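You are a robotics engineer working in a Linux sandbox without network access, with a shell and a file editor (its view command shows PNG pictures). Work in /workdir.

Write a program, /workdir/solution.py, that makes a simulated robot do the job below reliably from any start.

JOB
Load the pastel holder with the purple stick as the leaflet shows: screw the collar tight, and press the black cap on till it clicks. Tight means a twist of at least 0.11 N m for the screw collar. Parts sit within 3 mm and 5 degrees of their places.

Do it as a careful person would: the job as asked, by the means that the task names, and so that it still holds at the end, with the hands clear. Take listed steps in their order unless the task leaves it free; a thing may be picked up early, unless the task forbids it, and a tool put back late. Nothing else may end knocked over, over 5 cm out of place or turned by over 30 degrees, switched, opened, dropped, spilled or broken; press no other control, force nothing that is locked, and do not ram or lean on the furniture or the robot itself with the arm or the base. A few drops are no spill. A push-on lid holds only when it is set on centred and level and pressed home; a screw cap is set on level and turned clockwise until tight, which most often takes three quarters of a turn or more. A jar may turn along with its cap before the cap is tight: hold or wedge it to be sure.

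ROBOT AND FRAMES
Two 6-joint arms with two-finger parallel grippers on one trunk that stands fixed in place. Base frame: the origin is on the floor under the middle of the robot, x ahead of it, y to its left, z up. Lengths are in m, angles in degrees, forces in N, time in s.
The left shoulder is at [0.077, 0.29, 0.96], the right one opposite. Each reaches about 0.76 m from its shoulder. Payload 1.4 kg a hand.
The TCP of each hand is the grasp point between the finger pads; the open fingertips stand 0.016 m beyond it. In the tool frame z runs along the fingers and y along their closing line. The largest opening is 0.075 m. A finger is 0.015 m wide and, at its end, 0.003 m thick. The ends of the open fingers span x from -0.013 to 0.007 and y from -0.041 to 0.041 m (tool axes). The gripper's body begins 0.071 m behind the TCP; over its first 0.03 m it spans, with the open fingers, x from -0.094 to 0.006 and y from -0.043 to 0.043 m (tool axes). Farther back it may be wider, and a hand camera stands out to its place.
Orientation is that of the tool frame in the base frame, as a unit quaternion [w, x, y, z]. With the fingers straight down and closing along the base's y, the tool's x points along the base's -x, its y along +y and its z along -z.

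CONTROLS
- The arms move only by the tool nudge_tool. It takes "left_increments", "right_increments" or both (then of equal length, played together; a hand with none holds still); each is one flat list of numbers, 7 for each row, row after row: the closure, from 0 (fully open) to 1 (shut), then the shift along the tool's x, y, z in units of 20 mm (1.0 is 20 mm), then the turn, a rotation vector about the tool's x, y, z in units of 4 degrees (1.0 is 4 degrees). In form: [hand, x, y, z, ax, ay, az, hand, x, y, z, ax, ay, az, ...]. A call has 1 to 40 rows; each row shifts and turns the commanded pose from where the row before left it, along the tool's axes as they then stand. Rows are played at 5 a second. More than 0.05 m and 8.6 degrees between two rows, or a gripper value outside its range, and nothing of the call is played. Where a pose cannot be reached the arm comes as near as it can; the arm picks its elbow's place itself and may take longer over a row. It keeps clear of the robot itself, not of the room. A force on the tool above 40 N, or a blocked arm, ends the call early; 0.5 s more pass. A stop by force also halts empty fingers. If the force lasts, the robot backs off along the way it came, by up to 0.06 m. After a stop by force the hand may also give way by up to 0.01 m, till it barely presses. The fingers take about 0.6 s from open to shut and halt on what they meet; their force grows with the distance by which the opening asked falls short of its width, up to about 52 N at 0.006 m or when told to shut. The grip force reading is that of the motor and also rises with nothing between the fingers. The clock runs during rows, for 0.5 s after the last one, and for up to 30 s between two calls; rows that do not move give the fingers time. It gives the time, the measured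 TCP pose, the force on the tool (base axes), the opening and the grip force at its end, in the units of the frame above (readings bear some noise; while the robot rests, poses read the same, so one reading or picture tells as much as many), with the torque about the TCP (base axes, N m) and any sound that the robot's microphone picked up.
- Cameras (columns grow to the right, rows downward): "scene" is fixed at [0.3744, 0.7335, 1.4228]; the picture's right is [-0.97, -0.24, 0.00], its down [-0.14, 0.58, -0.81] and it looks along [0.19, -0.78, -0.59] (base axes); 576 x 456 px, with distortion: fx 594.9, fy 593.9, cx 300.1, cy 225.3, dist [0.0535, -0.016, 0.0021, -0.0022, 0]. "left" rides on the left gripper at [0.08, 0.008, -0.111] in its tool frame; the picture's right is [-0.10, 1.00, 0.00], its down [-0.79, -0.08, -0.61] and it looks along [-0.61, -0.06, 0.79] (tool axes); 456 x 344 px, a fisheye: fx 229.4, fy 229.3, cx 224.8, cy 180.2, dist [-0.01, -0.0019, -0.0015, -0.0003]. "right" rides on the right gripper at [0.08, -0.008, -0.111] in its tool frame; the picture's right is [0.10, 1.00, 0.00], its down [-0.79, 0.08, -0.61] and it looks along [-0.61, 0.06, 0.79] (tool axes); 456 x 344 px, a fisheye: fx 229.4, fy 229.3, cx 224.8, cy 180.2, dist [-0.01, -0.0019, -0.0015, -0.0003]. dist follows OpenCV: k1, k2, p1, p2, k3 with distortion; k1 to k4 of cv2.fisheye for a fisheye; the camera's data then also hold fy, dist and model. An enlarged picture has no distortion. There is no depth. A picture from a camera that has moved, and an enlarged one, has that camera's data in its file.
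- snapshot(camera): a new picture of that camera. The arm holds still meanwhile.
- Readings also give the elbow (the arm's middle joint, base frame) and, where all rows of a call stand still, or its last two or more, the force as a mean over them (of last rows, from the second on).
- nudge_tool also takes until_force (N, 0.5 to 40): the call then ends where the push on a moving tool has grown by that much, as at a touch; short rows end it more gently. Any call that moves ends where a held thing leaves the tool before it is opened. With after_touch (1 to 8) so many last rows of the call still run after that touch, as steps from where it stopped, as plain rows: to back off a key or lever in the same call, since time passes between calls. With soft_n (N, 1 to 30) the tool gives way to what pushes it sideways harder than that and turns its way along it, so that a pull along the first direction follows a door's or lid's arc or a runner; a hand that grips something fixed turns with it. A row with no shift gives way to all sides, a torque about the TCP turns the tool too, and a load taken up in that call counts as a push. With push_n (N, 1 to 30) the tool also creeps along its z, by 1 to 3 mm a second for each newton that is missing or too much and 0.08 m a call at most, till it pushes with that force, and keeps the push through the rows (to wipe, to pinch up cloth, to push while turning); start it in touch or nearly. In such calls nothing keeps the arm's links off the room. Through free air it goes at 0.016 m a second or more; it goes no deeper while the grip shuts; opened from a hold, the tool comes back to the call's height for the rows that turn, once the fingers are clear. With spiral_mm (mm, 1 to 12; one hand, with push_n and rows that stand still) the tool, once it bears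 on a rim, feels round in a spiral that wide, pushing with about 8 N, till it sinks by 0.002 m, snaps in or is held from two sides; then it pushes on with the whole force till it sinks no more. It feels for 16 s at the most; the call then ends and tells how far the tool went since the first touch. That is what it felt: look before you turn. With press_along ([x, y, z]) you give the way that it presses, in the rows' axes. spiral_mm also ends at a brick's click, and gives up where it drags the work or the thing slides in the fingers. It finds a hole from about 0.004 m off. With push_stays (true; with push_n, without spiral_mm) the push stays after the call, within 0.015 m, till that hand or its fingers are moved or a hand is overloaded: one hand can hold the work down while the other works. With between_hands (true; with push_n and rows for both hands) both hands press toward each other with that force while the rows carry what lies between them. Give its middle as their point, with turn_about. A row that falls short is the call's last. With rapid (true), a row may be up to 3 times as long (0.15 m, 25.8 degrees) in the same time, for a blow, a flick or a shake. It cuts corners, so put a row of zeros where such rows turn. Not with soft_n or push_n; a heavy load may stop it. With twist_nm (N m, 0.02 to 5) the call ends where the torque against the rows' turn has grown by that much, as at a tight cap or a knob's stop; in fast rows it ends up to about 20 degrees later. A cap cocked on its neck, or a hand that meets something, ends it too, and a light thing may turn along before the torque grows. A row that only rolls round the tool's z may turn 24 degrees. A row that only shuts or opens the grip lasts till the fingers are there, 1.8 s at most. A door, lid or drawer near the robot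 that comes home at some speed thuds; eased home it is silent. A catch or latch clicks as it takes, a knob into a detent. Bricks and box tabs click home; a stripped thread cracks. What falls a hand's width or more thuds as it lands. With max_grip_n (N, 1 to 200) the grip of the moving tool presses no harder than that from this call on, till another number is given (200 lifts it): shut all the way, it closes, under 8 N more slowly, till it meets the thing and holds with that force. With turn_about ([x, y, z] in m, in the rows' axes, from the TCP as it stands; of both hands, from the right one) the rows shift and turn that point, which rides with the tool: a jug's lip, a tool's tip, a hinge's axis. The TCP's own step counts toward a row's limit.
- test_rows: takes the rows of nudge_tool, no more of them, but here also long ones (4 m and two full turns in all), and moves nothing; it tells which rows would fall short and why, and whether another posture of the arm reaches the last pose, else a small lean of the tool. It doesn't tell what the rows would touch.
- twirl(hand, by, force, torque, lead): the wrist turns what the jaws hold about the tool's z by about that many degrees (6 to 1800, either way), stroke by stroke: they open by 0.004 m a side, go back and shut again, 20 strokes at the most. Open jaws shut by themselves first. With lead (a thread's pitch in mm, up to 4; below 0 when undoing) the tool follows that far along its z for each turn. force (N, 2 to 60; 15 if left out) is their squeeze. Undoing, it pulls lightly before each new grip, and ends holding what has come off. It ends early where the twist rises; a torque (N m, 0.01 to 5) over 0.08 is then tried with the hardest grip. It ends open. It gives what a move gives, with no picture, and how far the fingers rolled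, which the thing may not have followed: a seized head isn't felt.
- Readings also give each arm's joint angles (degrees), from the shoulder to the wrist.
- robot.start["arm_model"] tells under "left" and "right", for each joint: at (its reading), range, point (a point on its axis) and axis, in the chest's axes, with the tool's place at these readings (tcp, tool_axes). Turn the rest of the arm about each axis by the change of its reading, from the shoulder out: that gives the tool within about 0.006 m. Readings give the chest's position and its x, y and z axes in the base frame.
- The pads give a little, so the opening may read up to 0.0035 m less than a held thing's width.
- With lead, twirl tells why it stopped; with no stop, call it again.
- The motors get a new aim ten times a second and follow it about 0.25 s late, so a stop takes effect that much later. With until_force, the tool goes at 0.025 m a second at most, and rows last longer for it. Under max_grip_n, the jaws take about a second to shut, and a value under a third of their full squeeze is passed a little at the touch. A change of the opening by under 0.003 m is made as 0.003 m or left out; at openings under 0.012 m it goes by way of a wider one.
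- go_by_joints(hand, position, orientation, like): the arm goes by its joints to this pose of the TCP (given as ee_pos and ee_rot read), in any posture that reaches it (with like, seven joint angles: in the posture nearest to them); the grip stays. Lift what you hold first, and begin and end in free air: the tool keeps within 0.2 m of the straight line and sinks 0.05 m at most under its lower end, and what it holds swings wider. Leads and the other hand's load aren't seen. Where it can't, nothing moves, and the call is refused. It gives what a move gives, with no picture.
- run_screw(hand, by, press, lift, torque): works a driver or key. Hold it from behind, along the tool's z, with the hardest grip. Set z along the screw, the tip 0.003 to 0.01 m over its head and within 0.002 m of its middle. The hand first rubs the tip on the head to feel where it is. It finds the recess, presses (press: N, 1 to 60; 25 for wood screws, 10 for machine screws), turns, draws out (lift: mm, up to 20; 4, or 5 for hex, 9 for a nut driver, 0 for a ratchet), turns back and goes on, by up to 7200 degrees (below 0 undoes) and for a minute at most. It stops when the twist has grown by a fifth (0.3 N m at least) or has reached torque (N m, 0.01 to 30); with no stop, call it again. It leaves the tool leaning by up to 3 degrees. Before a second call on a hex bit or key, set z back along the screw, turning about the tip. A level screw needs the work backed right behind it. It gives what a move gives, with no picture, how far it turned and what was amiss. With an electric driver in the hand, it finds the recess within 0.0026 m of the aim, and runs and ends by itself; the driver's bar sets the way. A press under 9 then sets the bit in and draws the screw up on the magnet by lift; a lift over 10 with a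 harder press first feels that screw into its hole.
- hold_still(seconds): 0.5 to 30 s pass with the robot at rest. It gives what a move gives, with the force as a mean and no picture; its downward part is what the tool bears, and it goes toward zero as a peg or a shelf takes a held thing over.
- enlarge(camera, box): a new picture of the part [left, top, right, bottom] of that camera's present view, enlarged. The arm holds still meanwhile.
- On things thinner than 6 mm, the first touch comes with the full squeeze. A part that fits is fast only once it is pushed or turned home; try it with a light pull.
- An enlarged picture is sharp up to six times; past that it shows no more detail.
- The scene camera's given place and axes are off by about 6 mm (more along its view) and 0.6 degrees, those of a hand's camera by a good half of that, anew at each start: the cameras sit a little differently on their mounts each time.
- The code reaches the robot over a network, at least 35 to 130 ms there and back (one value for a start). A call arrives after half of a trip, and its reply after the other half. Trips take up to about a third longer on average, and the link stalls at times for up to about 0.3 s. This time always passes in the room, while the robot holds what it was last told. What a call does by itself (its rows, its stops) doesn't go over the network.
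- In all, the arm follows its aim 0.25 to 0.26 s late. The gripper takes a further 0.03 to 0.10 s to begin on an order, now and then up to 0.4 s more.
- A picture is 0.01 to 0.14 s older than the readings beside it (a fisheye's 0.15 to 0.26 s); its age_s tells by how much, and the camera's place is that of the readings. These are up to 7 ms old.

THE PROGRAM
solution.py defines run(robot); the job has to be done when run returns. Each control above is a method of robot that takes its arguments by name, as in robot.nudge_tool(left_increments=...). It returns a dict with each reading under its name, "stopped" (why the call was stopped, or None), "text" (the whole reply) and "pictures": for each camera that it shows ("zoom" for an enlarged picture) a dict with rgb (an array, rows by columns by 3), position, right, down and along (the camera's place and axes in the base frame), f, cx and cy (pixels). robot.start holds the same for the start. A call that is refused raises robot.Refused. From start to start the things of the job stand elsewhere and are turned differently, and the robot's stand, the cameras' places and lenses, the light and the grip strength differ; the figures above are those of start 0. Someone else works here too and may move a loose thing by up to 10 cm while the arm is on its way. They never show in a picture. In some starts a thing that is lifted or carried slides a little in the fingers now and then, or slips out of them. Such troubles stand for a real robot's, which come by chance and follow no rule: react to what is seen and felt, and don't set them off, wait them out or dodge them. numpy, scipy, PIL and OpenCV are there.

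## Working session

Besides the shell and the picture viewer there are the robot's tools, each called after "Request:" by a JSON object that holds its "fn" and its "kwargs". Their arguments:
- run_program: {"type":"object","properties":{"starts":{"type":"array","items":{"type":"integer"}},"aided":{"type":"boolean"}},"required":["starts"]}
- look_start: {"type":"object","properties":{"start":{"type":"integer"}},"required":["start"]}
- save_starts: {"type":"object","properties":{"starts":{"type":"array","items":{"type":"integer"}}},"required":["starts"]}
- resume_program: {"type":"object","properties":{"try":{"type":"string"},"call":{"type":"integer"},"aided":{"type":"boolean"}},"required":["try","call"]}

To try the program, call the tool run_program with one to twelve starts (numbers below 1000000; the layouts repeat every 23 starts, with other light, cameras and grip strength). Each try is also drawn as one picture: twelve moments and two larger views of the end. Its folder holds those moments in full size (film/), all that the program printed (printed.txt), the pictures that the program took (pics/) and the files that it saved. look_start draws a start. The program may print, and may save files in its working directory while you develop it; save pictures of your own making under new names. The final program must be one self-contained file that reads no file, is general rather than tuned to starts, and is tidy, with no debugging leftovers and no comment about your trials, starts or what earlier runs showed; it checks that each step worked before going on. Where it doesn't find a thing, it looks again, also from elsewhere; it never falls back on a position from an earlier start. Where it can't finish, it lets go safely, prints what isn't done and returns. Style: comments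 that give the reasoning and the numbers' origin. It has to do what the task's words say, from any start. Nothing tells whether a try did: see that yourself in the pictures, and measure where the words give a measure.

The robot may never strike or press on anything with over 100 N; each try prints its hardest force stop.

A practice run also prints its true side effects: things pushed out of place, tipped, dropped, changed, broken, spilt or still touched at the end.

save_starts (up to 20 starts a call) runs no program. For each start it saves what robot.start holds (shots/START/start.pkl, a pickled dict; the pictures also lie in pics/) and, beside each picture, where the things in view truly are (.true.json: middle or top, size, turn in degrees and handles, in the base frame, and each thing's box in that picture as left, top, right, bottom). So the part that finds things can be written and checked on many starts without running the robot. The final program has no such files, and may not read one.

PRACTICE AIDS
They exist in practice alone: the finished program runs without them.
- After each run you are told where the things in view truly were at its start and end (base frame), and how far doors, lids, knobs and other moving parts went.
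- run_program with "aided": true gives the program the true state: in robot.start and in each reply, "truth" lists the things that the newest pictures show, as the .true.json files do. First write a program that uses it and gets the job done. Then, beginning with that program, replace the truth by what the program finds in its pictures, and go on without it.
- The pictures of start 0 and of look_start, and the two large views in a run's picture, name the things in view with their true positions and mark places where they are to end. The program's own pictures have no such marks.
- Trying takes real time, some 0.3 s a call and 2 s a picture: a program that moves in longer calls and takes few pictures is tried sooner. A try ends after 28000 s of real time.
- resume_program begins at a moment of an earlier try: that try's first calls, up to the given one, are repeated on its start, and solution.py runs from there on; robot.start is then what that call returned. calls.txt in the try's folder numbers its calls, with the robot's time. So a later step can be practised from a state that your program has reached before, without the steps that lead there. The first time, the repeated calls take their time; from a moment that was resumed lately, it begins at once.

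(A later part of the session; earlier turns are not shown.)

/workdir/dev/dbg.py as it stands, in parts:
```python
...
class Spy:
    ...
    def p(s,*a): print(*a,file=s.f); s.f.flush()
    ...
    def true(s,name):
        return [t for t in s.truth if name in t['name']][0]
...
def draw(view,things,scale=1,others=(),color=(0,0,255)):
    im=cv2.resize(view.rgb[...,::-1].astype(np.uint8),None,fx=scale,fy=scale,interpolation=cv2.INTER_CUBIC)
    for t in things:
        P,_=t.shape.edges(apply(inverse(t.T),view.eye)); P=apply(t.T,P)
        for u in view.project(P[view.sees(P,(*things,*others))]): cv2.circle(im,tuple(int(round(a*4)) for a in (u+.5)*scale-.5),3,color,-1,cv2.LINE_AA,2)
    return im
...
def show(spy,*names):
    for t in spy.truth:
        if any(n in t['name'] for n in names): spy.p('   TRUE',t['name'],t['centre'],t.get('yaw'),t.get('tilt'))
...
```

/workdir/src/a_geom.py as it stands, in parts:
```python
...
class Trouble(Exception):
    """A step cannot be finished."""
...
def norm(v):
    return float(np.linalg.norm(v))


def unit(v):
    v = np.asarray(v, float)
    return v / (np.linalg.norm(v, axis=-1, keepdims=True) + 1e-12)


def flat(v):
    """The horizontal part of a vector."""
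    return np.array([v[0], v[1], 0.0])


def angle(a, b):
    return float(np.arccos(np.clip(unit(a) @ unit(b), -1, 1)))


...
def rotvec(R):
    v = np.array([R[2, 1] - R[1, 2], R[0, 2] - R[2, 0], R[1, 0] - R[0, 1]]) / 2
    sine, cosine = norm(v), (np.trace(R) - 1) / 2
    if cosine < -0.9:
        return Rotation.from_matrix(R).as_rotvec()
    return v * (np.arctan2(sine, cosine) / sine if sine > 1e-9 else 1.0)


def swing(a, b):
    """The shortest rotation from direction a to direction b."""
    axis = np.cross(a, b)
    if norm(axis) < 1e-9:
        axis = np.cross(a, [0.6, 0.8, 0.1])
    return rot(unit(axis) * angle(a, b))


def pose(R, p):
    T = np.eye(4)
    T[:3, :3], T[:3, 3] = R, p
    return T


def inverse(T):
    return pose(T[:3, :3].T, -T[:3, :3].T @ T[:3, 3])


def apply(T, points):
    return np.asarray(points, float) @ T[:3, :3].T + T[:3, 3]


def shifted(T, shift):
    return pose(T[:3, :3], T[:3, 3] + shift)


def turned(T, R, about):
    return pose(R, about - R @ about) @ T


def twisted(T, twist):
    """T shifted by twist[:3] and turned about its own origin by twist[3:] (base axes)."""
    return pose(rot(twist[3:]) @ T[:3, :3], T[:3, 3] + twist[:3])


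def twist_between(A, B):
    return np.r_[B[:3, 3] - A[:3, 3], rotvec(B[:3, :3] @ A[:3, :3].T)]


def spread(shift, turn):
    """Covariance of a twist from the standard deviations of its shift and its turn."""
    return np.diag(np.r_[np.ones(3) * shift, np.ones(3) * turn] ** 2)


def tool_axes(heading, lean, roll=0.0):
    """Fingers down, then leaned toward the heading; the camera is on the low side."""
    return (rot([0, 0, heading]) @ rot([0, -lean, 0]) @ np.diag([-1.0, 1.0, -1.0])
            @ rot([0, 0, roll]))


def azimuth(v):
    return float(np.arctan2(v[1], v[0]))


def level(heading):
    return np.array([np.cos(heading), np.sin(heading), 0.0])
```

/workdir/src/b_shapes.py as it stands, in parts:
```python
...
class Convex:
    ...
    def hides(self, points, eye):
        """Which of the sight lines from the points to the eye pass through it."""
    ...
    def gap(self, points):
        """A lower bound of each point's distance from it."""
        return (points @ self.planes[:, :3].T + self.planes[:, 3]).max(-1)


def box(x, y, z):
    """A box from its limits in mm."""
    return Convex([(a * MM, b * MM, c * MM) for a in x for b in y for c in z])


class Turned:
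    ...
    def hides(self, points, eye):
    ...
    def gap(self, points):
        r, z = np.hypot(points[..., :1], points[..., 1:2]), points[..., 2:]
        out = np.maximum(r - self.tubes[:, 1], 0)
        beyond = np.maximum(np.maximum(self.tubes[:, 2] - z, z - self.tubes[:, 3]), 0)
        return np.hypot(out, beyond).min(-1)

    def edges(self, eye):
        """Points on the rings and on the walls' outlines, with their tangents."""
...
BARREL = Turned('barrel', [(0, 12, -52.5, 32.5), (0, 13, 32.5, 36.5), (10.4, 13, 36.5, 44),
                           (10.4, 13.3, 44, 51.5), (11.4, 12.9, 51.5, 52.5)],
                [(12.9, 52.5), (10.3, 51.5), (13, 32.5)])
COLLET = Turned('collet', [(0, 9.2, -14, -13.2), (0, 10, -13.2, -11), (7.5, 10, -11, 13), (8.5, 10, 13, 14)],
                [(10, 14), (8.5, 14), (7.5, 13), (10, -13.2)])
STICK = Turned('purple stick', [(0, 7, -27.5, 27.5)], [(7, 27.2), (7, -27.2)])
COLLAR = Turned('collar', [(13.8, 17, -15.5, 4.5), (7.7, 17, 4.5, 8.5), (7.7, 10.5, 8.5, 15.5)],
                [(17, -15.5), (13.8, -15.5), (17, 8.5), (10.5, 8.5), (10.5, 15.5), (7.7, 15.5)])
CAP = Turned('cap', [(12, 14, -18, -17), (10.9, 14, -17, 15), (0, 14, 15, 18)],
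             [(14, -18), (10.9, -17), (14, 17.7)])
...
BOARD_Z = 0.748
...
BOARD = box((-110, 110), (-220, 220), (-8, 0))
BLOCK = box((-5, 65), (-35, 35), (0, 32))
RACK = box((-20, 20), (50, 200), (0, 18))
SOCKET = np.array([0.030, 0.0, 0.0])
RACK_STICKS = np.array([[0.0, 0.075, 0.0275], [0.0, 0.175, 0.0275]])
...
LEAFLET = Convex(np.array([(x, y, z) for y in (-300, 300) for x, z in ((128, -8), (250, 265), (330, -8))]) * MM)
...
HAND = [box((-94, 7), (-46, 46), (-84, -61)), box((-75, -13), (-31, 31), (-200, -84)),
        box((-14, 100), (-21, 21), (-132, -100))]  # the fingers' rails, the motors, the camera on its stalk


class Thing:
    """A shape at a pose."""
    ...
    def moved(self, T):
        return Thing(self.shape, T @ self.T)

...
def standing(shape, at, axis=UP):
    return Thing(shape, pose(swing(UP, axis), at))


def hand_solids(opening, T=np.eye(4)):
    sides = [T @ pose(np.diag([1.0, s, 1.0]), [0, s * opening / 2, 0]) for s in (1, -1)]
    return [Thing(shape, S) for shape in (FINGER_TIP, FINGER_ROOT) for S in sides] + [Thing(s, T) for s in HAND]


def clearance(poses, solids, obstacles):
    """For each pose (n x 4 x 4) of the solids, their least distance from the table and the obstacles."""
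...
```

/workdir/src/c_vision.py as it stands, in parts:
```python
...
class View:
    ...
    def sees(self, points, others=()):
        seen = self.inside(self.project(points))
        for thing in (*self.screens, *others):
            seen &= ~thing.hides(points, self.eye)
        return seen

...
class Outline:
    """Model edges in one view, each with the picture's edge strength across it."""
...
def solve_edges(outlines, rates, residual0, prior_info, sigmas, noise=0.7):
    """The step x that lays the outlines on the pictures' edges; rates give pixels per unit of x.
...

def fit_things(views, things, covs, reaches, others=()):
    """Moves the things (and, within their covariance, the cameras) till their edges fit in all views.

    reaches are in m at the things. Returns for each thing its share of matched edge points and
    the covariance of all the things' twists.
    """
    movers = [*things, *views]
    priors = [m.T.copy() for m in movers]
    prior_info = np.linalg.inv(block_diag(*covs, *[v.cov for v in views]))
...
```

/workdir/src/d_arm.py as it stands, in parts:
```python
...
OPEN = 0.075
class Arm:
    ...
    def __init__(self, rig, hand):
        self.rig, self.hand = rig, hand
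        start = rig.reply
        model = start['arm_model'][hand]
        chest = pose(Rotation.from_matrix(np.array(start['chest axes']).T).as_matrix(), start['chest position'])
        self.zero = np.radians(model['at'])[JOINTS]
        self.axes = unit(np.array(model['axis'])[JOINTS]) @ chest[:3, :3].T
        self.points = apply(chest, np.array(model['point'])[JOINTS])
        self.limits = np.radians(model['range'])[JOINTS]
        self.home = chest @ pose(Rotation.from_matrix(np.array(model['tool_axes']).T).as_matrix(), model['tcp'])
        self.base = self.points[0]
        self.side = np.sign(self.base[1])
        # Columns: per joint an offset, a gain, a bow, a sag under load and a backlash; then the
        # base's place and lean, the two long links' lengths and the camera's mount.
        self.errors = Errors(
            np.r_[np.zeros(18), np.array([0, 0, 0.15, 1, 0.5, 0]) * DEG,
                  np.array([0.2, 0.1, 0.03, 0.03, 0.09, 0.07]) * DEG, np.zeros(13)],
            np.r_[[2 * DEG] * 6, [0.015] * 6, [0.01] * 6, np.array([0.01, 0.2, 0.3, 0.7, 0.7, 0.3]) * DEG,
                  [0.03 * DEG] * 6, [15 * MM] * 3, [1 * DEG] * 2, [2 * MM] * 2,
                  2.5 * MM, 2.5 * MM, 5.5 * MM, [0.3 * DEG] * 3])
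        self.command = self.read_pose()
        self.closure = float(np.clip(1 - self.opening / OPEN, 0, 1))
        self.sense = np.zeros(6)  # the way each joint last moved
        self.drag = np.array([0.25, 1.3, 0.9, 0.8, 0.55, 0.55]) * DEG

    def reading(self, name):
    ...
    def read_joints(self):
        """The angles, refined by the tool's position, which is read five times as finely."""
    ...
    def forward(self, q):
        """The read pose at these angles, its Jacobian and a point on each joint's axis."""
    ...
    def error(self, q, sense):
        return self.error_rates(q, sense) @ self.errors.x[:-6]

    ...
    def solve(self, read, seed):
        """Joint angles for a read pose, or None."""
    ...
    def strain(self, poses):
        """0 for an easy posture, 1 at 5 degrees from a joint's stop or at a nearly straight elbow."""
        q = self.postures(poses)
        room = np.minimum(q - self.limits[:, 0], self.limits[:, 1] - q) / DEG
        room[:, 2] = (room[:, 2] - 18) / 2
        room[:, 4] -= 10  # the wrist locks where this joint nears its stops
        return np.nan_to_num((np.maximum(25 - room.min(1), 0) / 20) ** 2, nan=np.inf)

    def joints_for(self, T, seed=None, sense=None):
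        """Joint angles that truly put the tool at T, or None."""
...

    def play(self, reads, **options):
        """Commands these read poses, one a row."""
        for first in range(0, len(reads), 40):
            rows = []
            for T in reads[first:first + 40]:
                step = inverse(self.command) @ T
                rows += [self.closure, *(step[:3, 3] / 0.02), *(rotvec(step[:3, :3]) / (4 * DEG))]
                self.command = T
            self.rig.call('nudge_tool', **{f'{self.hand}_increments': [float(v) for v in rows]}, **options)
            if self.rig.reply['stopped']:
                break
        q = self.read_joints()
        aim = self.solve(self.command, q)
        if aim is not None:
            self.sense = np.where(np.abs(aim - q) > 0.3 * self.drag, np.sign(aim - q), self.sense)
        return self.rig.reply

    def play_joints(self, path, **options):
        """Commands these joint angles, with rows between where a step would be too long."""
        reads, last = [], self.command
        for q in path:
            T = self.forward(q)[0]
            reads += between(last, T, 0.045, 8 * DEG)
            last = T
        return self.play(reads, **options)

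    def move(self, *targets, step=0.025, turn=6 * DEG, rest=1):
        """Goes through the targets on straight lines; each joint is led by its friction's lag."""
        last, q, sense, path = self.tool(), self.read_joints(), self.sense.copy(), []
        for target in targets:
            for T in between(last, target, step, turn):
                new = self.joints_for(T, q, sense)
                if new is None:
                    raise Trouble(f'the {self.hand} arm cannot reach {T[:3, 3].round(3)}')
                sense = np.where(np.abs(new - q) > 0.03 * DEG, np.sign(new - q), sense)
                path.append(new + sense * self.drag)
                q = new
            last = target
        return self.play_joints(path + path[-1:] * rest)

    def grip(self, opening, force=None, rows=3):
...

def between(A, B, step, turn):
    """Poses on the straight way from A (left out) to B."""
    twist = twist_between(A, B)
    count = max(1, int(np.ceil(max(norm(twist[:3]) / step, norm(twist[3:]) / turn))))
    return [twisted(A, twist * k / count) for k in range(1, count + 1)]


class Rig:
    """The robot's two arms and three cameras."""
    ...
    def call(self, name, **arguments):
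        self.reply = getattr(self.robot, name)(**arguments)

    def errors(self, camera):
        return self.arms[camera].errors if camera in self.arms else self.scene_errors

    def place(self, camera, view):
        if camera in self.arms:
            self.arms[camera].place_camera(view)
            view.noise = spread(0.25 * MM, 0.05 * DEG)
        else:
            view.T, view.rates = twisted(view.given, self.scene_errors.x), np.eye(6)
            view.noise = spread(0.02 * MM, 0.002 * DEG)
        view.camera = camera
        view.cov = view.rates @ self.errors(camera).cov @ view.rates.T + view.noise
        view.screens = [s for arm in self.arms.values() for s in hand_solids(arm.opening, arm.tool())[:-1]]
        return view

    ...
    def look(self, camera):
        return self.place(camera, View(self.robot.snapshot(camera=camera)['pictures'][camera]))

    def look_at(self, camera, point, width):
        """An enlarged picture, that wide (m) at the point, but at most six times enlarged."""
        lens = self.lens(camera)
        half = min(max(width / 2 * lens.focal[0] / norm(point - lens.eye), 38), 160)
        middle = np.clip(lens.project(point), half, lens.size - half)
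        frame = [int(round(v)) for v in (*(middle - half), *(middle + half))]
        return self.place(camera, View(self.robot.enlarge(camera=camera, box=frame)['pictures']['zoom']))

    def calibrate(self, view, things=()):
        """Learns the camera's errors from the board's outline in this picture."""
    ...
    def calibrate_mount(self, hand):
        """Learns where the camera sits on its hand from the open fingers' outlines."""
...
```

```bash
cd /workdir
python3 - <<'EOF'
s=open('/workdir/src/d_arm.py').read()
s=s.replace('''        room[:, 2] = (room[:, 2] - 18) / 2
''','''        room[:, 2] = np.minimum(room[:, 2], (q[:, 2] / DEG - 25) / 1.5)
''')
a=s.index("    def play(self, reads"); b=s.index("def between(A, B")
s=s[:a]+'''    def play(self, reads, **options):
        """Commands these read poses, one a row."""
        for first in range(0, len(reads), 40):
            rows = []
            for T in reads[first:first + 40]:
                step = inverse(self.command) @ T
                rows += [self.closure, *(step[:3, 3] / 0.02), *(rotvec(step[:3, :3]) / (4 * DEG))]
                self.command = T
            self.rig.call('nudge_tool', **{f'{self.hand}_increments': [float(v) for v in rows]}, **options)
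            if self.rig.reply['stopped']:
                break
        return self.rig.reply

    def play_joints(self, path, **options):
        """Commands these joint angles, with rows between where a step would be too long."""
        reads, last = [], self.command
        for q in path:
            T = self.forward(np.clip(q, *self.limits.T))[0]
            reads += between(last, T, 0.045, 8 * DEG)
            last = T
        return self.play(reads, **options)

    def follow(self, path, settle=True):
        """Takes the joints along the path, each led by the lag that its friction causes.

        At the end the lead is taken back, so that friction holds every joint where it is.
        """
        path = np.array([self.read_joints(), *path])
        ahead = np.minimum(np.arange(len(path) - 1) + 4, len(path) - 1)
        travel = path[ahead] - path[np.maximum(ahead - 4, 0)]
        ways = np.where(np.abs(travel) > 0.1 * DEG, np.sign(travel), 0)
        for way in ways:
            self.sense = np.where(way, way, self.sense)
        commands = list(path[1:] + ways * self.drag)
        return self.play_joints(commands + (commands[-1:] + [path[-1]] * 2 if settle else []))

    def line(self, *targets, step=0.012, turn=4 * DEG):
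        """Joint angles along straight lines through the targets."""
        last, q, path = self.tool(), self.read_joints(), []
        sense = self.sense
        for target in targets:
            end = self.joints_for(target, q)
            if end is not None:
                sense = np.where(np.abs(end - q) > 0.1 * DEG, np.sign(end - q), sense)
            for T in between(last, target, step, turn):
                q = self.joints_for(T, q, sense)
                if q is None:
                    raise Trouble(f'the {self.hand} arm cannot reach {T[:3, 3].round(3)}')
                path.append(q)
            last = target
        return path

    def move(self, *targets, **pace):
        return self.follow(self.line(*targets, **pace))

    def arrive(self, target, tip, within=0.5 * MM, tries=4):
        """Stops with the tip (a point in the tool frame) finely where the target pose has it.

        Small steps end in stick-slip jumps of millimetres, but a stroke of all joints repeats to
        half a millimetre: so the same stroke from above is made again, with its miss taken off.
        """
        q = self.joints_for(target)
        if q is None:
            raise Trouble(f'the {self.hand} arm cannot reach {target[:3, 3].round(3)}')
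        way = np.where(self.forward(q)[1][2] > 0, -1.0, 1.0)
        way[[0, 4, 5]] = 1.0
        stroke = way * np.array([1.0, 1.5, 1.5, 1.5, 1.5, 1.5]) * DEG
        for attempt in range(tries):
            q = self.joints_for(twisted(target, -self.miss), q, way)
            back = q - stroke - way * self.drag
            lifted = np.r_[self.read_joints()[0], back[1:4], self.read_joints()[4:]]
            self.play_joints([lifted, back, back] + [q - stroke * s + way * self.drag for s in (0.75, 0.5, 0.25, 0, 0, 0)]
                             + [q] * 2)
            self.sense = way
            miss = twist_between(target, self.tool())
            off = apply(self.tool(), tip) - apply(target, tip)
            if norm(off * [1, 1, 0.4]) < within:
                break
            self.miss = self.miss + miss * (1.0 if norm(off) > 1.5 * MM else 0.5)
        return off

    def grip(self, opening, force=None, rows=3):
        self.closure = float(np.clip(1 - opening / OPEN, 0, 1))
        self.play([self.command] * rows, **({'max_grip_n': force} if force else {}))

    def solids(self):
        """The hand and the forearm, where they are."""
        points = self.forward(self.read_joints())[2]
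        forearm = pose(swing(UP, points[3] - points[2]), points[2])
        return hand_solids(self.opening, self.tool()) + [Thing(FOREARM, forearm)]


'''+s[b:]
s=s.replace('''        self.drag = np.array([0.25, 1.3, 0.9, 0.8, 0.55, 0.55]) * DEG
''','''        self.drag = np.array([0.3, 1.2, 0.9, 0.8, 0.55, 0.55]) * DEG  # the lag of a moving joint
        self.miss = np.zeros(6)  # how far the last fine strokes ended from their aim
''')
s=s.replace("view.screens = [s for arm in self.arms.values() for s in hand_solids(arm.opening, arm.tool())[:-1]]",
 "view.screens = [s for arm in self.arms.values() for s in arm.solids() if s.gap(view.eye) > 5 * MM]")
open('/workdir/src/d_arm.py','w').write(s)
s=open('/workdir/src/b_shapes.py').read()
s=s.replace('''the camera on its stalk
''','''the camera on its stalk
FOREARM = box((-40, 40), (-40, 40), (-40, 300))
''')
open('/workdir/src/b_shapes.py','w').write(s)

s=open('/workdir/src/c_vision.py').read()
a=s.index("def fit_things(")
s=s[:a]+'''def shown_edges(view, thing, others):
    """The points on the thing's edges that this view shows, with their tangents."""
    points, tangents = thing.shape.edges(apply(inverse(thing.T), view.eye))
    points, tangents = apply(thing.T, points), tangents @ thing.T[:3, :3].T
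    seen = view.sees(points, (thing, *(t for t in others if t is not thing)))
    return points[seen], tangents[seen]


class EdgeMaps:
    """A view's edge strength in eight directions, at 0.4 mm a pixel, to slide outlines over."""

    def __init__(self, view, point, reach):
        self.view = view
        self.scale = min(norm(point - view.eye) / view.focal[0] / (0.4 * MM), 1.0)
        self.reach = int(reach / norm(point - view.eye) * view.focal[0] * self.scale) + 1
        small = cv2.GaussianBlur(cv2.resize(view.rgb, None, fx=self.scale, fy=self.scale,
                                            interpolation=cv2.INTER_AREA), (0, 0), 0.7)
        gx, gy = (cv2.Sobel(small, -1, *d) / 4 / (np.linalg.norm(small, axis=2, keepdims=True) + 60)
                  for d in ((1, 0), (0, 1)))
        g = [np.linalg.norm(np.cos(a) * gx + np.sin(a) * gy, axis=2) for a in np.arange(8) * np.pi / 8]
        self.maps = []
        for k in range(8):
            edge = np.maximum(g[k] - g[k - 4] - 0.01, 0).astype(np.float32)
            edge = cv2.GaussianBlur(edge / (edge + 0.06), (0, 0), 0.8)
            self.maps.append(np.pad(edge - cv2.blur(edge, (15, 15)), self.reach + 1))

    def scores(self, points, tangents):
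        """The mean strength under these edges for each shift within reach."""
        uv, slopes = self.view.slopes(points)
        along = np.einsum('nij,nj->ni', slopes, tangents)
        kinds = np.round(np.arctan2(along[:, 0], -along[:, 1]) / (np.pi / 8)).astype(int) % 8
        side = 2 * self.reach + 1
        total = np.zeros((side, side), np.float32)
        for (u, v), k in zip(np.floor((uv + 0.5) * self.scale).astype(int), kinds):
            total += self.maps[k][v + 1:v + 1 + side, u + 1:u + 1 + side]
        return total / max(len(points), 30)

    def best(self, points, tangents):
        """The best score and its shift in the view's pixels; of like scores the nearer wins."""
        steps = np.arange(-self.reach, self.reach + 1)
        scores = self.scores(points, tangents) * (1 - 0.2 * (steps ** 2 + steps[:, None] ** 2) / self.reach ** 2)
        v, u = np.unravel_index(scores.argmax(), scores.shape)
        return float(scores[v, u]), steps[[u, v]] / self.scale


def fit_things(views, things, covs, reach, others=()):
    """Moves the things (and, within their covariance, the cameras) till their edges fit in all views.

    They are first slid as a whole within reach (m). Returns for each thing its share of matched edge
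    points, and the covariance of all the things' twists.
    """
    movers = [*things, *views]
    priors = [m.T.copy() for m in movers]
    prior_info = np.linalg.inv(block_diag(*covs, *[v.cov for v in views]))

    def sightings():
        for j, view in enumerate(views):
            for i, thing in enumerate(things):
                points, tangents = shown_edges(view, thing, (*things, *others))
                if len(points) >= 12:
                    yield i, j, points, tangents

    def spread_out(i, j, rates):
        J = np.zeros((len(rates(views[j].eye)), len(movers), 6))
        J[:, i], J[:, len(things) + j] = rates(things[i].at), -rates(views[j].eye)
        return J.reshape(len(J), -1)

    def take(step):
        for m, twist in zip(movers, step.reshape(-1, 6)):
            m.T = twisted(m.T, twist)

    if reach:
        maps = [EdgeMaps(view, things[0].at, reach) for view in views]
        info, pull = prior_info.copy(), np.zeros(len(prior_info))
        for i, j, points, tangents in sightings():
            score, shift = maps[j].best(points, tangents)
            middle, slopes = points.mean(0), views[j].slopes(points.mean(0))[1]
            J = spread_out(i, j, lambda about: np.hstack([slopes, np.cross(middle - about, slopes)]))
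            weight = (maps[j].scale * score / 0.3) ** 2
            info, pull = info + weight * J.T @ J, pull + weight * J.T @ shift
        take(np.linalg.solve(info, pull))
    for near in (1.5 * MM, 1.0 * MM, 0.7 * MM, 0.5 * MM, 0.4 * MM):
        outlines, rates, owners = [], [], []
        for i, j, points, tangents in sightings():
            pixels = max(near * views[j].focal[0] / norm(things[i].at - views[j].eye), 2.0)
            outlines.append(Outline(views[j], points, tangents, pixels))
            rates.append(spread_out(i, j, outlines[-1].rates))
            owners.append(i)
        if not outlines:
            return np.zeros(len(things)), block_diag(*covs)
        wide = max(outline.offsets[-1] for outline in outlines)
        residual = np.concatenate([twist_between(p, m.T) for p, m in zip(priors, movers)])
        step, info, weights = solve_edges(outlines, rates, residual, prior_info,
                                          np.geomspace(wide / 1.5, max(wide / 4, 1.2), 5), noise=1.5)
        take(step)
    shares = [np.concatenate([[0.0]] + [w for w, i in zip(weights, owners) if i == k]).mean()
              for k in range(len(things))]
    return np.array(shares), np.linalg.inv(info + prior_info)[:6 * len(things), :6 * len(things)]


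'''
open('/workdir/src/c_vision.py','w').write(s)
EOF
cat > src/e_plan.py <<'EOF'
# ---------------------------------------------------------------- planning

# How high on each part it is held (m from its middle): the fingers must stay clear of what it goes into.
HOLD_HEIGHT = {COLLET: 0.008, STICK: 0.016, COLLAR: -0.002, CAP: 0.004}
PAD = 0.008       # the part's axis passes this far beyond the TCP, half way to the fingertips
SPARE = 0.018     # the fingers come with this much more opening than the part is wide
LEANS = np.radians(np.arange(-135, 136, 7.5))
SPINS = np.radians(np.arange(0, 360, 10))


def grasp_pose(shape, lean, spin=0.0):
    """The tool in the part's frame."""
    return pose(tool_axes(spin, lean), HOLD_HEIGHT[shape] * UP) @ pose(np.eye(3), -PAD * UP)


GRASPS = {shape: np.array([[grasp_pose(shape, lean, spin) for spin in SPINS] for lean in LEANS])
          for shape in HOLD_HEIGHT}


def way_out(T):
    """The way off a part: between back along the fingers and straight up."""
    return unit(1.5 * UP - T[..., :3, 2])


def pose_costs(arm, poses, opening, obstacles, ways, least=2 * MM):
    """The cost of each tool pose, by the arm's strain and the hand's clearance there and on its ways out."""
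    costs = np.zeros(len(poses))
    stations = [poses.copy() for _ in range(3)]
    for station, distance in zip(stations, (0, 0.02, 0.04)):
        station[:, :3, 3] += distance * ways
        costs = np.maximum(costs, arm.strain(station))
    solids = hand_solids(opening)
    tips, rest = solids[:2], solids[2:]
    for station, share in zip(stations, (1, 0, 0)):
        for group, needed, ample in ((rest, 6 * MM, 16 * MM), (tips, least, least + 4 * MM)):
            costs[costs > 1] = np.inf
            live = np.isfinite(costs)
            if live.any():
                gaps = clearance(station[live], group, obstacles)
                costs[live] += np.where(gaps < needed, np.inf, share * 0.3 * np.maximum(ample - gaps, 0) / (ample - needed))
    return costs


def grasp_costs(arm, part, obstacles, upward=False):
    """The cost of each grasp (by lean and spin) on the part where it is."""
    poses = (part.T @ GRASPS[part.shape]).reshape(-1, 4, 4)
    ways = UP if upward else way_out(poses)
    costs = pose_costs(arm, poses, 2 * part.shape.radius + SPARE, obstacles, ways)
    # A tilted closing line drags the part along its support; a steady wrist is easier on the eye.
    costs += (poses[:, 2, 1] / np.sin(35 * DEG)) ** 2 + 0.1 * (1 - poses[:, :3, 1] @ np.cross(UP, unit(flat(part.at - arm.base))))
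    return costs.reshape(len(LEANS), len(SPINS))


def route(arm, goal, solids, obstacles):
    """Joint angles on a clear way to the goal: both ends are raised by the shoulder as far as needed."""
    start, end = arm.read_joints(), arm.joints_for(goal)
    if end is None:
        raise Trouble(f'the {arm.hand} arm cannot reach {goal[:3, 3].round(3)}')
    back = np.eye(6)[1] * np.sign(arm.forward(start)[1][2, 1])
    pace = np.array([3.5, 3.5, 4, 6, 6, 7]) * DEG
    best = None
    for first, second in sorted(np.ndindex(5, 5), key=sum):
        corners = [start, start + back * first * 7 * DEG, end + back * second * 7 * DEG, end]
        path = [q for a, b in zip(corners, corners[1:])
                for q in np.linspace(a, b, 1 + int(np.ceil(np.abs((b - a) / pace).max())))[1:]]
        fine = np.array([start, *path])
        fine = np.stack([fine[:-1], (fine[:-1] + fine[1:]) / 2], 1).reshape(-1, 6)
        gaps = clearance(np.array([twisted(arm.forward(q)[0], arm.error(q, arm.sense)) for q in (*fine, end)]),
                         solids, obstacles)
        # The arm strays by up to 2 cm under way; near its ends the way may be as tight as they are.
        count = np.arange(len(gaps))
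        wanted = np.minimum(0.025, np.minimum(gaps[0] + 0.002 * count, gaps[-1] + 0.002 * count[::-1]))
        shortfall = (wanted - gaps).max()
        if best is None or shortfall < best[0] - 0.002:
            best = shortfall, path, gaps.min() - min(gaps[0], gaps[-1], 0.008)
        if shortfall < 0.001:
            break
    if best[2] < -0.001:
        raise Trouble(f'the {arm.hand} arm finds no clear way to {goal[:3, 3].round(3)}')
    return best[1] or [end]


def viewpoint(arm, point, obstacles, heading, distance, dip):
    """A tool pose whose camera sees the point from about this heading, distance and dip, well clear of all."""
    poses, costs = [], []
    for turn in np.radians(np.arange(-90, 91, 15)):
        for further in (0, 0.03, 0.06, 0.1):
            for steeper in np.radians([-20, -10, 0, 10, 20]):
                for above in np.radians([10, 25]):  # how far above the picture's middle, clear of the fingers
                    sight = np.cos(dip + steeper) * level(heading + turn) - np.sin(dip + steeper) * UP
                    R = tool_axes(heading + turn, 52 * DEG - (dip + steeper) + above)
                    poses.append(pose(R, point - (distance + further) * sight - R @ arm.rig.mounts[arm.hand][:3, 3]))
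                    costs.append(abs(turn) + 8 * further + abs(steeper) + 0.3 * above)
    poses = np.array(poses)
    costs = np.array(costs) + np.where(arm.strain(poses) < 0.8, arm.strain(poses), np.inf)
    order = [i for i in np.argsort(costs) if np.isfinite(costs[i])]
    for i in order:
        eye = apply(poses[i], arm.rig.mounts[arm.hand][:3, 3])
        if (clearance(poses[i:i + 1], hand_solids(OPEN), obstacles)[0] > 0.03
                and not any(o.hides(point[None], eye)[0] for o in obstacles if o.gap(point) > 0.012)):
            return poses[i]
    return None


EOF
cat > src/f_job.py <<'EOF'
# ---------------------------------------------------------------- the job

# Where each part's middle sits on the barrel's axis, from the barrel's middle (the cup is 16 mm deep,
# the collet's floor 3 mm thick, the collar's shoulder bears on the collet, the cap on the shoulder).
SEATS = {COLLET: 0.0505, STICK: 0.067, COLLAR: 0.060, CAP: 0.0865}
GRIP_FORCE = {COLLET: 15, STICK: 12, COLLAR: 20, CAP: 15}


class Job:
    def __init__(self, robot):
        self.rig = Rig(robot)
        self.arms = self.rig.arms
        self.parts = {}   # each part where it was last seen
        self.held = {}    # for an arm, its part in the tool frame

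    # ------------------------------------------------------------ the room

    def other(self, arm):
        return self.arms['left' if arm.hand == 'right' else 'right']

    def fixtures(self):
        board = self.rig.board
        return ([Thing(shape, board) for shape in (BOARD, BLOCK, RACK, LEAFLET)]
                + [standing(STICK, p) for p in apply(board, RACK_STICKS)])

    def things(self, *but):
        return self.fixtures() + [part for shape, part in self.parts.items() if shape not in but]

    def load(self, arm):
        """The hand and what it holds, in the tool frame."""
        return hand_solids(arm.opening) + ([self.held[arm]] if arm in self.held else [])

    def travel(self, arm, goal):
        obstacles = self.things() + self.other(arm).solids()
        arm.follow(route(arm, goal, self.load(arm), obstacles))

    def park(self, arm):
        goal = pose(tool_axes(-0.2 * arm.side, 20 * DEG), arm.base + [0.28, 0.03 * arm.side, 0.04])
        if norm(arm.tool()[:3, 3] - goal[:3, 3]) > 0.03:
            self.travel(arm, goal)

    def sight(self, arm, point, width):
        """An enlarged picture of the point, placed by the board's outline in a whole one."""
        whole = self.rig.look(arm.hand)
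        self.rig.calibrate(whole, self.things(BOARD)[1:])
        return self.rig.look_at(arm.hand, point, width)

    # ------------------------------------------------------------ taking

    def seat_of(self, shape):
        barrel = self.parts[BARREL]
        return Thing(shape, shifted(barrel.T, SEATS[shape] * barrel.axis))

    def plan(self, shape):
        best = np.inf, None
        for arm in self.arms.values():
            take = grasp_costs(arm, self.parts[shape], self.things(shape))
            seat = self.seat_of(shape)
            put = grasp_costs(arm, Thing(shape, shifted(seat.T, 0.01 * UP)), self.fixtures() + [p for s, p in self.parts.items() if s in self.loose and s is not shape], upward=True)
            total = take.min(1) + put.min(1) + 0.1 * np.abs(LEANS - 35 * DEG)
            k = total.argmin()
            if total[k] < best[0]:
                best = total[k], (arm, k, take[k].argmin(), put[k].argmin())
        return best[1]

    def take(self, arm, shape, lean, spin):
        part = self.parts[shape]
        grasp = GRASPS[shape][lean, spin]
        T = part.T @ grasp
        arm.closure = 0.0
        self.travel(arm, shifted(T, 0.045 * way_out(T)))
        view = self.sight(arm, part.at, 0.075)
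        view.cov = spread(0.01 * MM, 0.001 * DEG)
        share, _ = fit_things([view], [part], [np.diag(np.r_[4 * MM, 4 * MM, 2 * MM, [1 * DEG] * 3] ** 2)], 0.01, self.things(shape))
        self.note('take', [view], [part], share)
        T = part.T @ grasp
        arm.closure = 1 - (2 * shape.radius + SPARE) / OPEN
        arm.move(shifted(T, 0.03 * way_out(T)), T, step=0.008)
        self.note('at grasp', twist_between(T, arm.tool()))
        arm.grip(0, GRIP_FORCE[shape], rows=6)
        held = part.moved(inverse(arm.tool()))
        # The pads have centred it and set it square to the closing line.
        self.held[arm] = standing(shape, held.at * [1, 0, 1], held.axis * [1, 0, 1])
        del self.parts[shape]
        arm.move(shifted(arm.tool(), 0.04 * UP))

    # ------------------------------------------------------------ putting

    def gauge(self, arm, stack, reach):
        """Measures the held part and the stack under it in both hands' cameras."""
        tool = arm.tool()
        part = self.held[arm].moved(tool)
        point = (part.at + stack[-1].end(1)) / 2
        views = [self.rig.look_at(a.hand, point, 0.085) for a in (arm, self.other(arm))]
        views[0].cov = spread(0.01 * MM, 0.001 * DEG)
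        views[1].cov = views[1].cov + spread(2 * MM, 0.3 * DEG)
        R = block_diag(tool[:3, :3], tool[:3, :3])
        in_hand = R @ np.diag(np.r_[3 * MM, 0.7 * MM, 3 * MM, 1 * DEG, 6 * DEG, 1 * DEG] ** 2) @ R.T
        shares, cov = fit_things(views, [part, *stack], [in_hand] + [spread(3 * MM, 1.5 * DEG)] * len(stack), reach)
        self.held[arm] = part.moved(inverse(tool))
        self.note('gauge', views, [part, *stack], shares)
        return part

    def hover_pose(self, arm, mouth, axis, gap, near):
        """The tool pose, turned like near, that has the held part that far over the mouth."""
        part = self.held[arm].moved(near)
        T = turned(near, swing(part.axis, axis), part.end(-1))
        return shifted(T, mouth + gap * axis - part.end(-1))

    def align(self, arm, shape, lean, spin, stack):
        near = self.seat_of(shape).T @ GRASPS[shape][lean, spin]
        top = stack[-1]
        T = self.hover_pose(arm, top.end(1), top.axis, 0.014, near)
        self.travel(arm, shifted(T, 0.02 * UP))
        arm.move(T)
        helper = self.other(arm)
        spot = viewpoint(helper, top.end(1), self.things() + arm.solids(),
                         azimuth(T[:3, 2]) - helper.side * 90 * DEG, 0.22, 25 * DEG)
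        helper.closure = 0.0
        self.travel(helper, spot)
        for a in (arm, helper):
            self.rig.calibrate(self.rig.look(a.hand), self.things(BOARD)[1:])
        self.gauge(arm, stack, 0.01)
        for attempt in range(4):
            T = self.hover_pose(arm, top.end(1), top.axis, 0.003, near)
            off = arm.arrive(T, self.held[arm].end(-1))
            part = self.gauge(arm, stack, 0.003)
            miss = part.end(-1) - top.end(1)
            self.note('align', off, miss, angle(part.axis, top.axis))
            if norm(np.cross(miss, top.axis)) < 0.7 * MM:
                break


EOF
cat >> dev/dbg.py <<'EOF'
def true_thing(t,shape):
    # axis from truth yaw/tilt: tilt toward the yaw direction (sign unknown for some)
    ax=np.cos(t['tilt']*DEG)*UP+np.sin(t['tilt']*DEG)*level(t['yaw']*DEG)
    return standing(shape,np.array(t['centre']),ax)
NAMES={BARREL:'holder barrel',COLLET:'collet',STICK:'purple pastel stick',COLLAR:'screw collar',CAP:'holder cap'}
class DevJob(Job):
    k=0
    def note(s,what,*a):
        spy=s.rig.robot
        if a and isinstance(a[0],list) and a[0] and isinstance(a[0][0],View):
            s.k+=1; views,things=a[:2]
            for i,v in enumerate(views): cv2.imwrite('n%03d_%s%d.jpg'%(s.k,what,i),draw(v,things))
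            tr={t['name']:t for t in (spy.truth or [])}
            spy.p('NOTE',s.k,what,*[np.round(np.array(x)*100) for x in a[2:]])
            for t in things:
                u=tr.get(NAMES[t.shape]); spy.p('     ',t.shape.name,t.at*1e3,t.axis*100,'true',u and (u['centre'],u['yaw'],u['tilt']))
        else: spy.p('NOTE',what,*[x*1e3 if isinstance(x,(float,np.ndarray)) else x for x in a])
def aided_job(robot):
    spy=Spy(robot); j=DevJob(spy); g=j.rig
    tr={t['name']:t for t in robot.start['truth']}
    c=tr['loading board']['centre']; g.board=pose(np.eye(3),[c[0],c[1],BOARD_Z]); B=apply(g.board,SOCKET)
    j.parts={s:true_thing(tr[n],s) for s,n in NAMES.items()}; j.loose=[COLLET,STICK,COLLAR,CAP]
    j.parts[BARREL]=standing(BARREL,B+0.0525*UP)
    spy.p('scene',g.calibrate(g.look('scene')))
    for h in ('left','right'):
        a=g.arms[h]; hd=azimuth(B-a.base)
        spy.p('mount',g.calibrate_mount(h),a.errors.x[-6:-3]*1e3)
        for k,(back,z,dh,lean) in enumerate([(0.2,0.95,-hd,5),(0.15,0.92,-0.4*a.side,20),(0.12,0.90,0.2*a.side,35)]):
            j.travel(a,pose(tool_axes(hd+dh,lean*DEG),flat(B)-back*level(hd)+z*UP))
            v=g.look(h); T=v.T.copy(); spy.p('cal',g.calibrate(v),twist_between(T,v.T)[:3]*1e3,twist_between(T,v.T)[3:]/DEG*10)
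        j.park(a)
    return spy,j
def ck(j,name,**extra):
    spy=j.rig.robot; j.rig.robot=None
    class P(pickle.Pickler):
        def persistent_id(s,o):
            for n in SHAPES:
                if o is getattr(S,n): return n
    P(open('/workdir/dev/out/ck_%s.pkl'%name,'wb')).dump((j,extra)); j.rig.robot=spy; spy.p('CHECKPOINT',name,'call',spy.n)
SHAPES=['BARREL','COLLET','STICK','COLLAR','CAP','BOARD','BLOCK','RACK','LEAFLET','FINGER_TIP','FINGER_ROOT','FOREARM']
def unck(robot,name):
    class U(pickle.Unpickler):
        def persistent_load(s,n): return getattr(S,n)
    j,extra=U(open('/workdir/dev/out/ck_%s.pkl'%name,'rb')).load()
    spy=Spy(robot) if robot else None; j.rig.robot=spy
    return spy,j,extra
EOF
cat > solution.py <<'EOF'
import sys; sys.path.insert(0,'/workdir/dev')
from dbg import *
def run(robot):
    spy,j=aided_job(robot); P=spy.p; g=j.rig
    stack=[j.parts[BARREL]]
    for shape,depth in ((COLLET,0.014),(STICK,0.02),(COLLAR,0.048)):
        t=time.time(); arm,lean,s1,s2=j.plan(shape); P('PLAN',shape.name,arm.hand,LEANS[lean]/DEG,SPINS[s1]/DEG,SPINS[s2]/DEG,time.time()-t)
        j.park(j.other(arm))
        j.take(arm,shape,lean,s1)
        j.align(arm,shape,lean,s2,stack[-1:])
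        ck(j,'al_'+shape.name[:6])
        T=arm.tool(); tip=j.held[arm].end(-1); p0=apply(T,tip)
        for d in np.linspace(0,depth,1+int(depth/0.007+.5))[1:]:
            arm.move(shifted(T,-d*UP),step=0.003); P('down',d*1e3,(apply(arm.tool(),tip)-p0)*1e3)
            g.look_at(j.other(arm).hand,p0,0.085); show(spy,shape.name,'barrel')
        arm.grip(2*shape.radius+0.012)
        T=arm.tool(); arm.move(shifted(T,0.05*way_out(T)))
        del j.held[arm]; j.parts[shape]=j.seat_of(shape); j.loose.remove(shape); stack.append(j.parts[shape])
        g.look_at(j.other(arm).hand,p0,0.085); show(spy,shape.name,'barrel','board')
    ck(j,'collar_on')
EOF
cat > dev/t18.py <<'EOF'
from dbg import *
for n in (3,0,8):
    st=pickle.load(open('/workdir/shots/%d/start.pkl'%n,'rb'))
    import json
    tr={t['name']:t for t in json.load(open(glob.glob('/workdir/shots/%d/pics/*scene.true.json'%n)[0]))['things']}
    class R: start=st
    j=Job(R); g=j.rig
    c=tr['loading board']['centre']; g.board=pose(np.eye(3),[c[0],c[1],BOARD_Z])
    j.parts={s:true_thing(tr[n],s) for s,n in NAMES.items()}; j.loose=[COLLET,STICK,COLLAR,CAP]
    for shape in j.loose:
        t=time.time(); p=j.plan(shape)
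        if p: 
            arm,lean,s1,s2=p; print(n,shape.name,arm.hand,LEANS[lean]/DEG,SPINS[s1]/DEG,SPINS[s2]/DEG,time.time()-t)
            T=j.parts[shape].T@GRASPS[shape][lean,s1]; t=time.time()
            print(len(route(arm,shifted(T,0.045*way_out(T)),j.load(arm),j.things())),time.time()-t)
            T=j.seat_of(shape).T@GRASPS[shape][lean,s2]; h=j.other(arm); t=time.time()
            V=viewpoint(h,j.parts[BARREL].end(1),j.things()+hand_solids(0.02,T),azimuth(T[:3,2])-h.side*90*DEG,0.22,25*DEG); print(V[:3,3]*1e3,V[:3,2],time.time()-t)
        else: print(n,shape.name,None)
EOF
python3 dev/t18.py
```

```text
3 collet right 37.5 29.999999999999996 40.0 0.9375755786895752
14 0.0388181209564209
[442.3 125.9 901.8] [ 0.5 -0.6 -0.7] 0.047250986099243164
3 purple stick left 37.5 340.0 330.0 1.1605949401855469
15 0.042994022369384766
[457.5 -37.3 901.4] [ 0.4  0.6 -0.7] 0.04817914962768555
3 collar left 29.999999999999996 320.0 330.0 0.895559549331665
13 0.03647971153259277
[457.5 -37.3 901.4] [ 0.4  0.6 -0.7] 0.04645991325378418
3 cap right 59.99999999999999 260.0 40.0 0.512378454208374
16 0.04363703727722168
[442.3 125.9 901.8] [ 0.5 -0.6 -0.7] 0.047454833984375
0 collet left 45.0 330.0 340.0 0.5490162372589111
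16 0.04455828666687012
[572.7   3.  936.2] [ 0.3  0.8 -0.5] 0.03261160850524902
0 purple stick left 45.0 350.0 340.0 0.36171507835388184
13 0.03814554214477539
[572.7   3.  936.2] [ 0.3  0.8 -0.5] 0.03335976600646973
0 collar left 59.99999999999999 290.0 340.0 0.48249220848083496
14 0.0407567024230957
[572.7   3.  936.2] [ 0.3  0.8 -0.5] 0.033080101013183594
0 cap right 82.5 280.0 40.0 0.4617652893066406
11 0.03438687324523926
[543.7 176.9 901. ] [ 0.5 -0.6 -0.7] 0.04749441146850586
8 collet right 90.0 90.0 350.0 0.43843984603881836
13 0.0413970947265625
[548.6 111.7 882.4] [ 0.1 -0.8 -0.5] 0.05580639839172363
8 purple stick left 45.0 340.0 330.0 1.0685365200042725
19 0.10289621353149414
[507.9 -87.3 901.3] [ 0.4  0.6 -0.7] 0.05189681053161621
8 collar left 45.0 320.0 330.0 1.126169204711914
16 0.04470992088317871
[507.9 -87.3 901.3] [ 0.4  0.6 -0.7] 0.04616379737854004
8 cap right 90.0 340.0 0.0 0.3496835231781006
14 0.03844714164733887
[558.4 112.9 882.4] [-0.  -0.8 -0.5] 0.044289350509643555
```

Request:
{"fn": "run_program", "kwargs": {"starts": [3], "aided": true}}

```text
start 3: the program ran to its end; ended at 230 s after 141 calls; force stops 0; side effects: none; picture: runs/011_start3/film.png
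truly, at the start (base frame, m): collet middle [0.475, -0.028, 0.762], turned -131.0 degrees; purple pastel stick middle [0.391, 0.175, 0.775], turned 81.0 degrees; screw collar middle [0.483, -0.09, 0.763], turned 124.0 degrees; holder cap middle [0.567, -0.114, 0.762], turned -97.0 degrees; orange pastel stick middle [0.487, 0.125, 0.775], turned -90.0 degrees; holder barrel middle [0.517, 0.05, 0.8], turned -90.0 degrees; loading board middle [0.487, 0.05, 0.76], turned -90.0 degrees; teal pastel stick middle [0.487, 0.225, 0.775], turned -90.0 degrees
truly, at the end (base frame, m): collet middle [0.518, 0.05, 0.851], turned -114.0 degrees; purple pastel stick middle [0.517, 0.05, 0.867], turned 72.0 degrees; screw collar middle [0.517, 0.05, 0.865], turned 137.0 degrees; holder cap middle [0.57, -0.114, 0.762], turned -8.0 degrees; holder barrel middle [0.517, 0.05, 0.8], turned -85.0 degrees; orange pastel stick middle [0.487, 0.125, 0.775], turned -90.0 degrees; loading board middle [0.487, 0.05, 0.76], turned -90.0 degrees; teal pastel stick middle [0.487, 0.225, 0.775], turned -90.0 degrees; holder leaflet middle [0.772, 0.026, 0.873], turned -98.0 degrees
```

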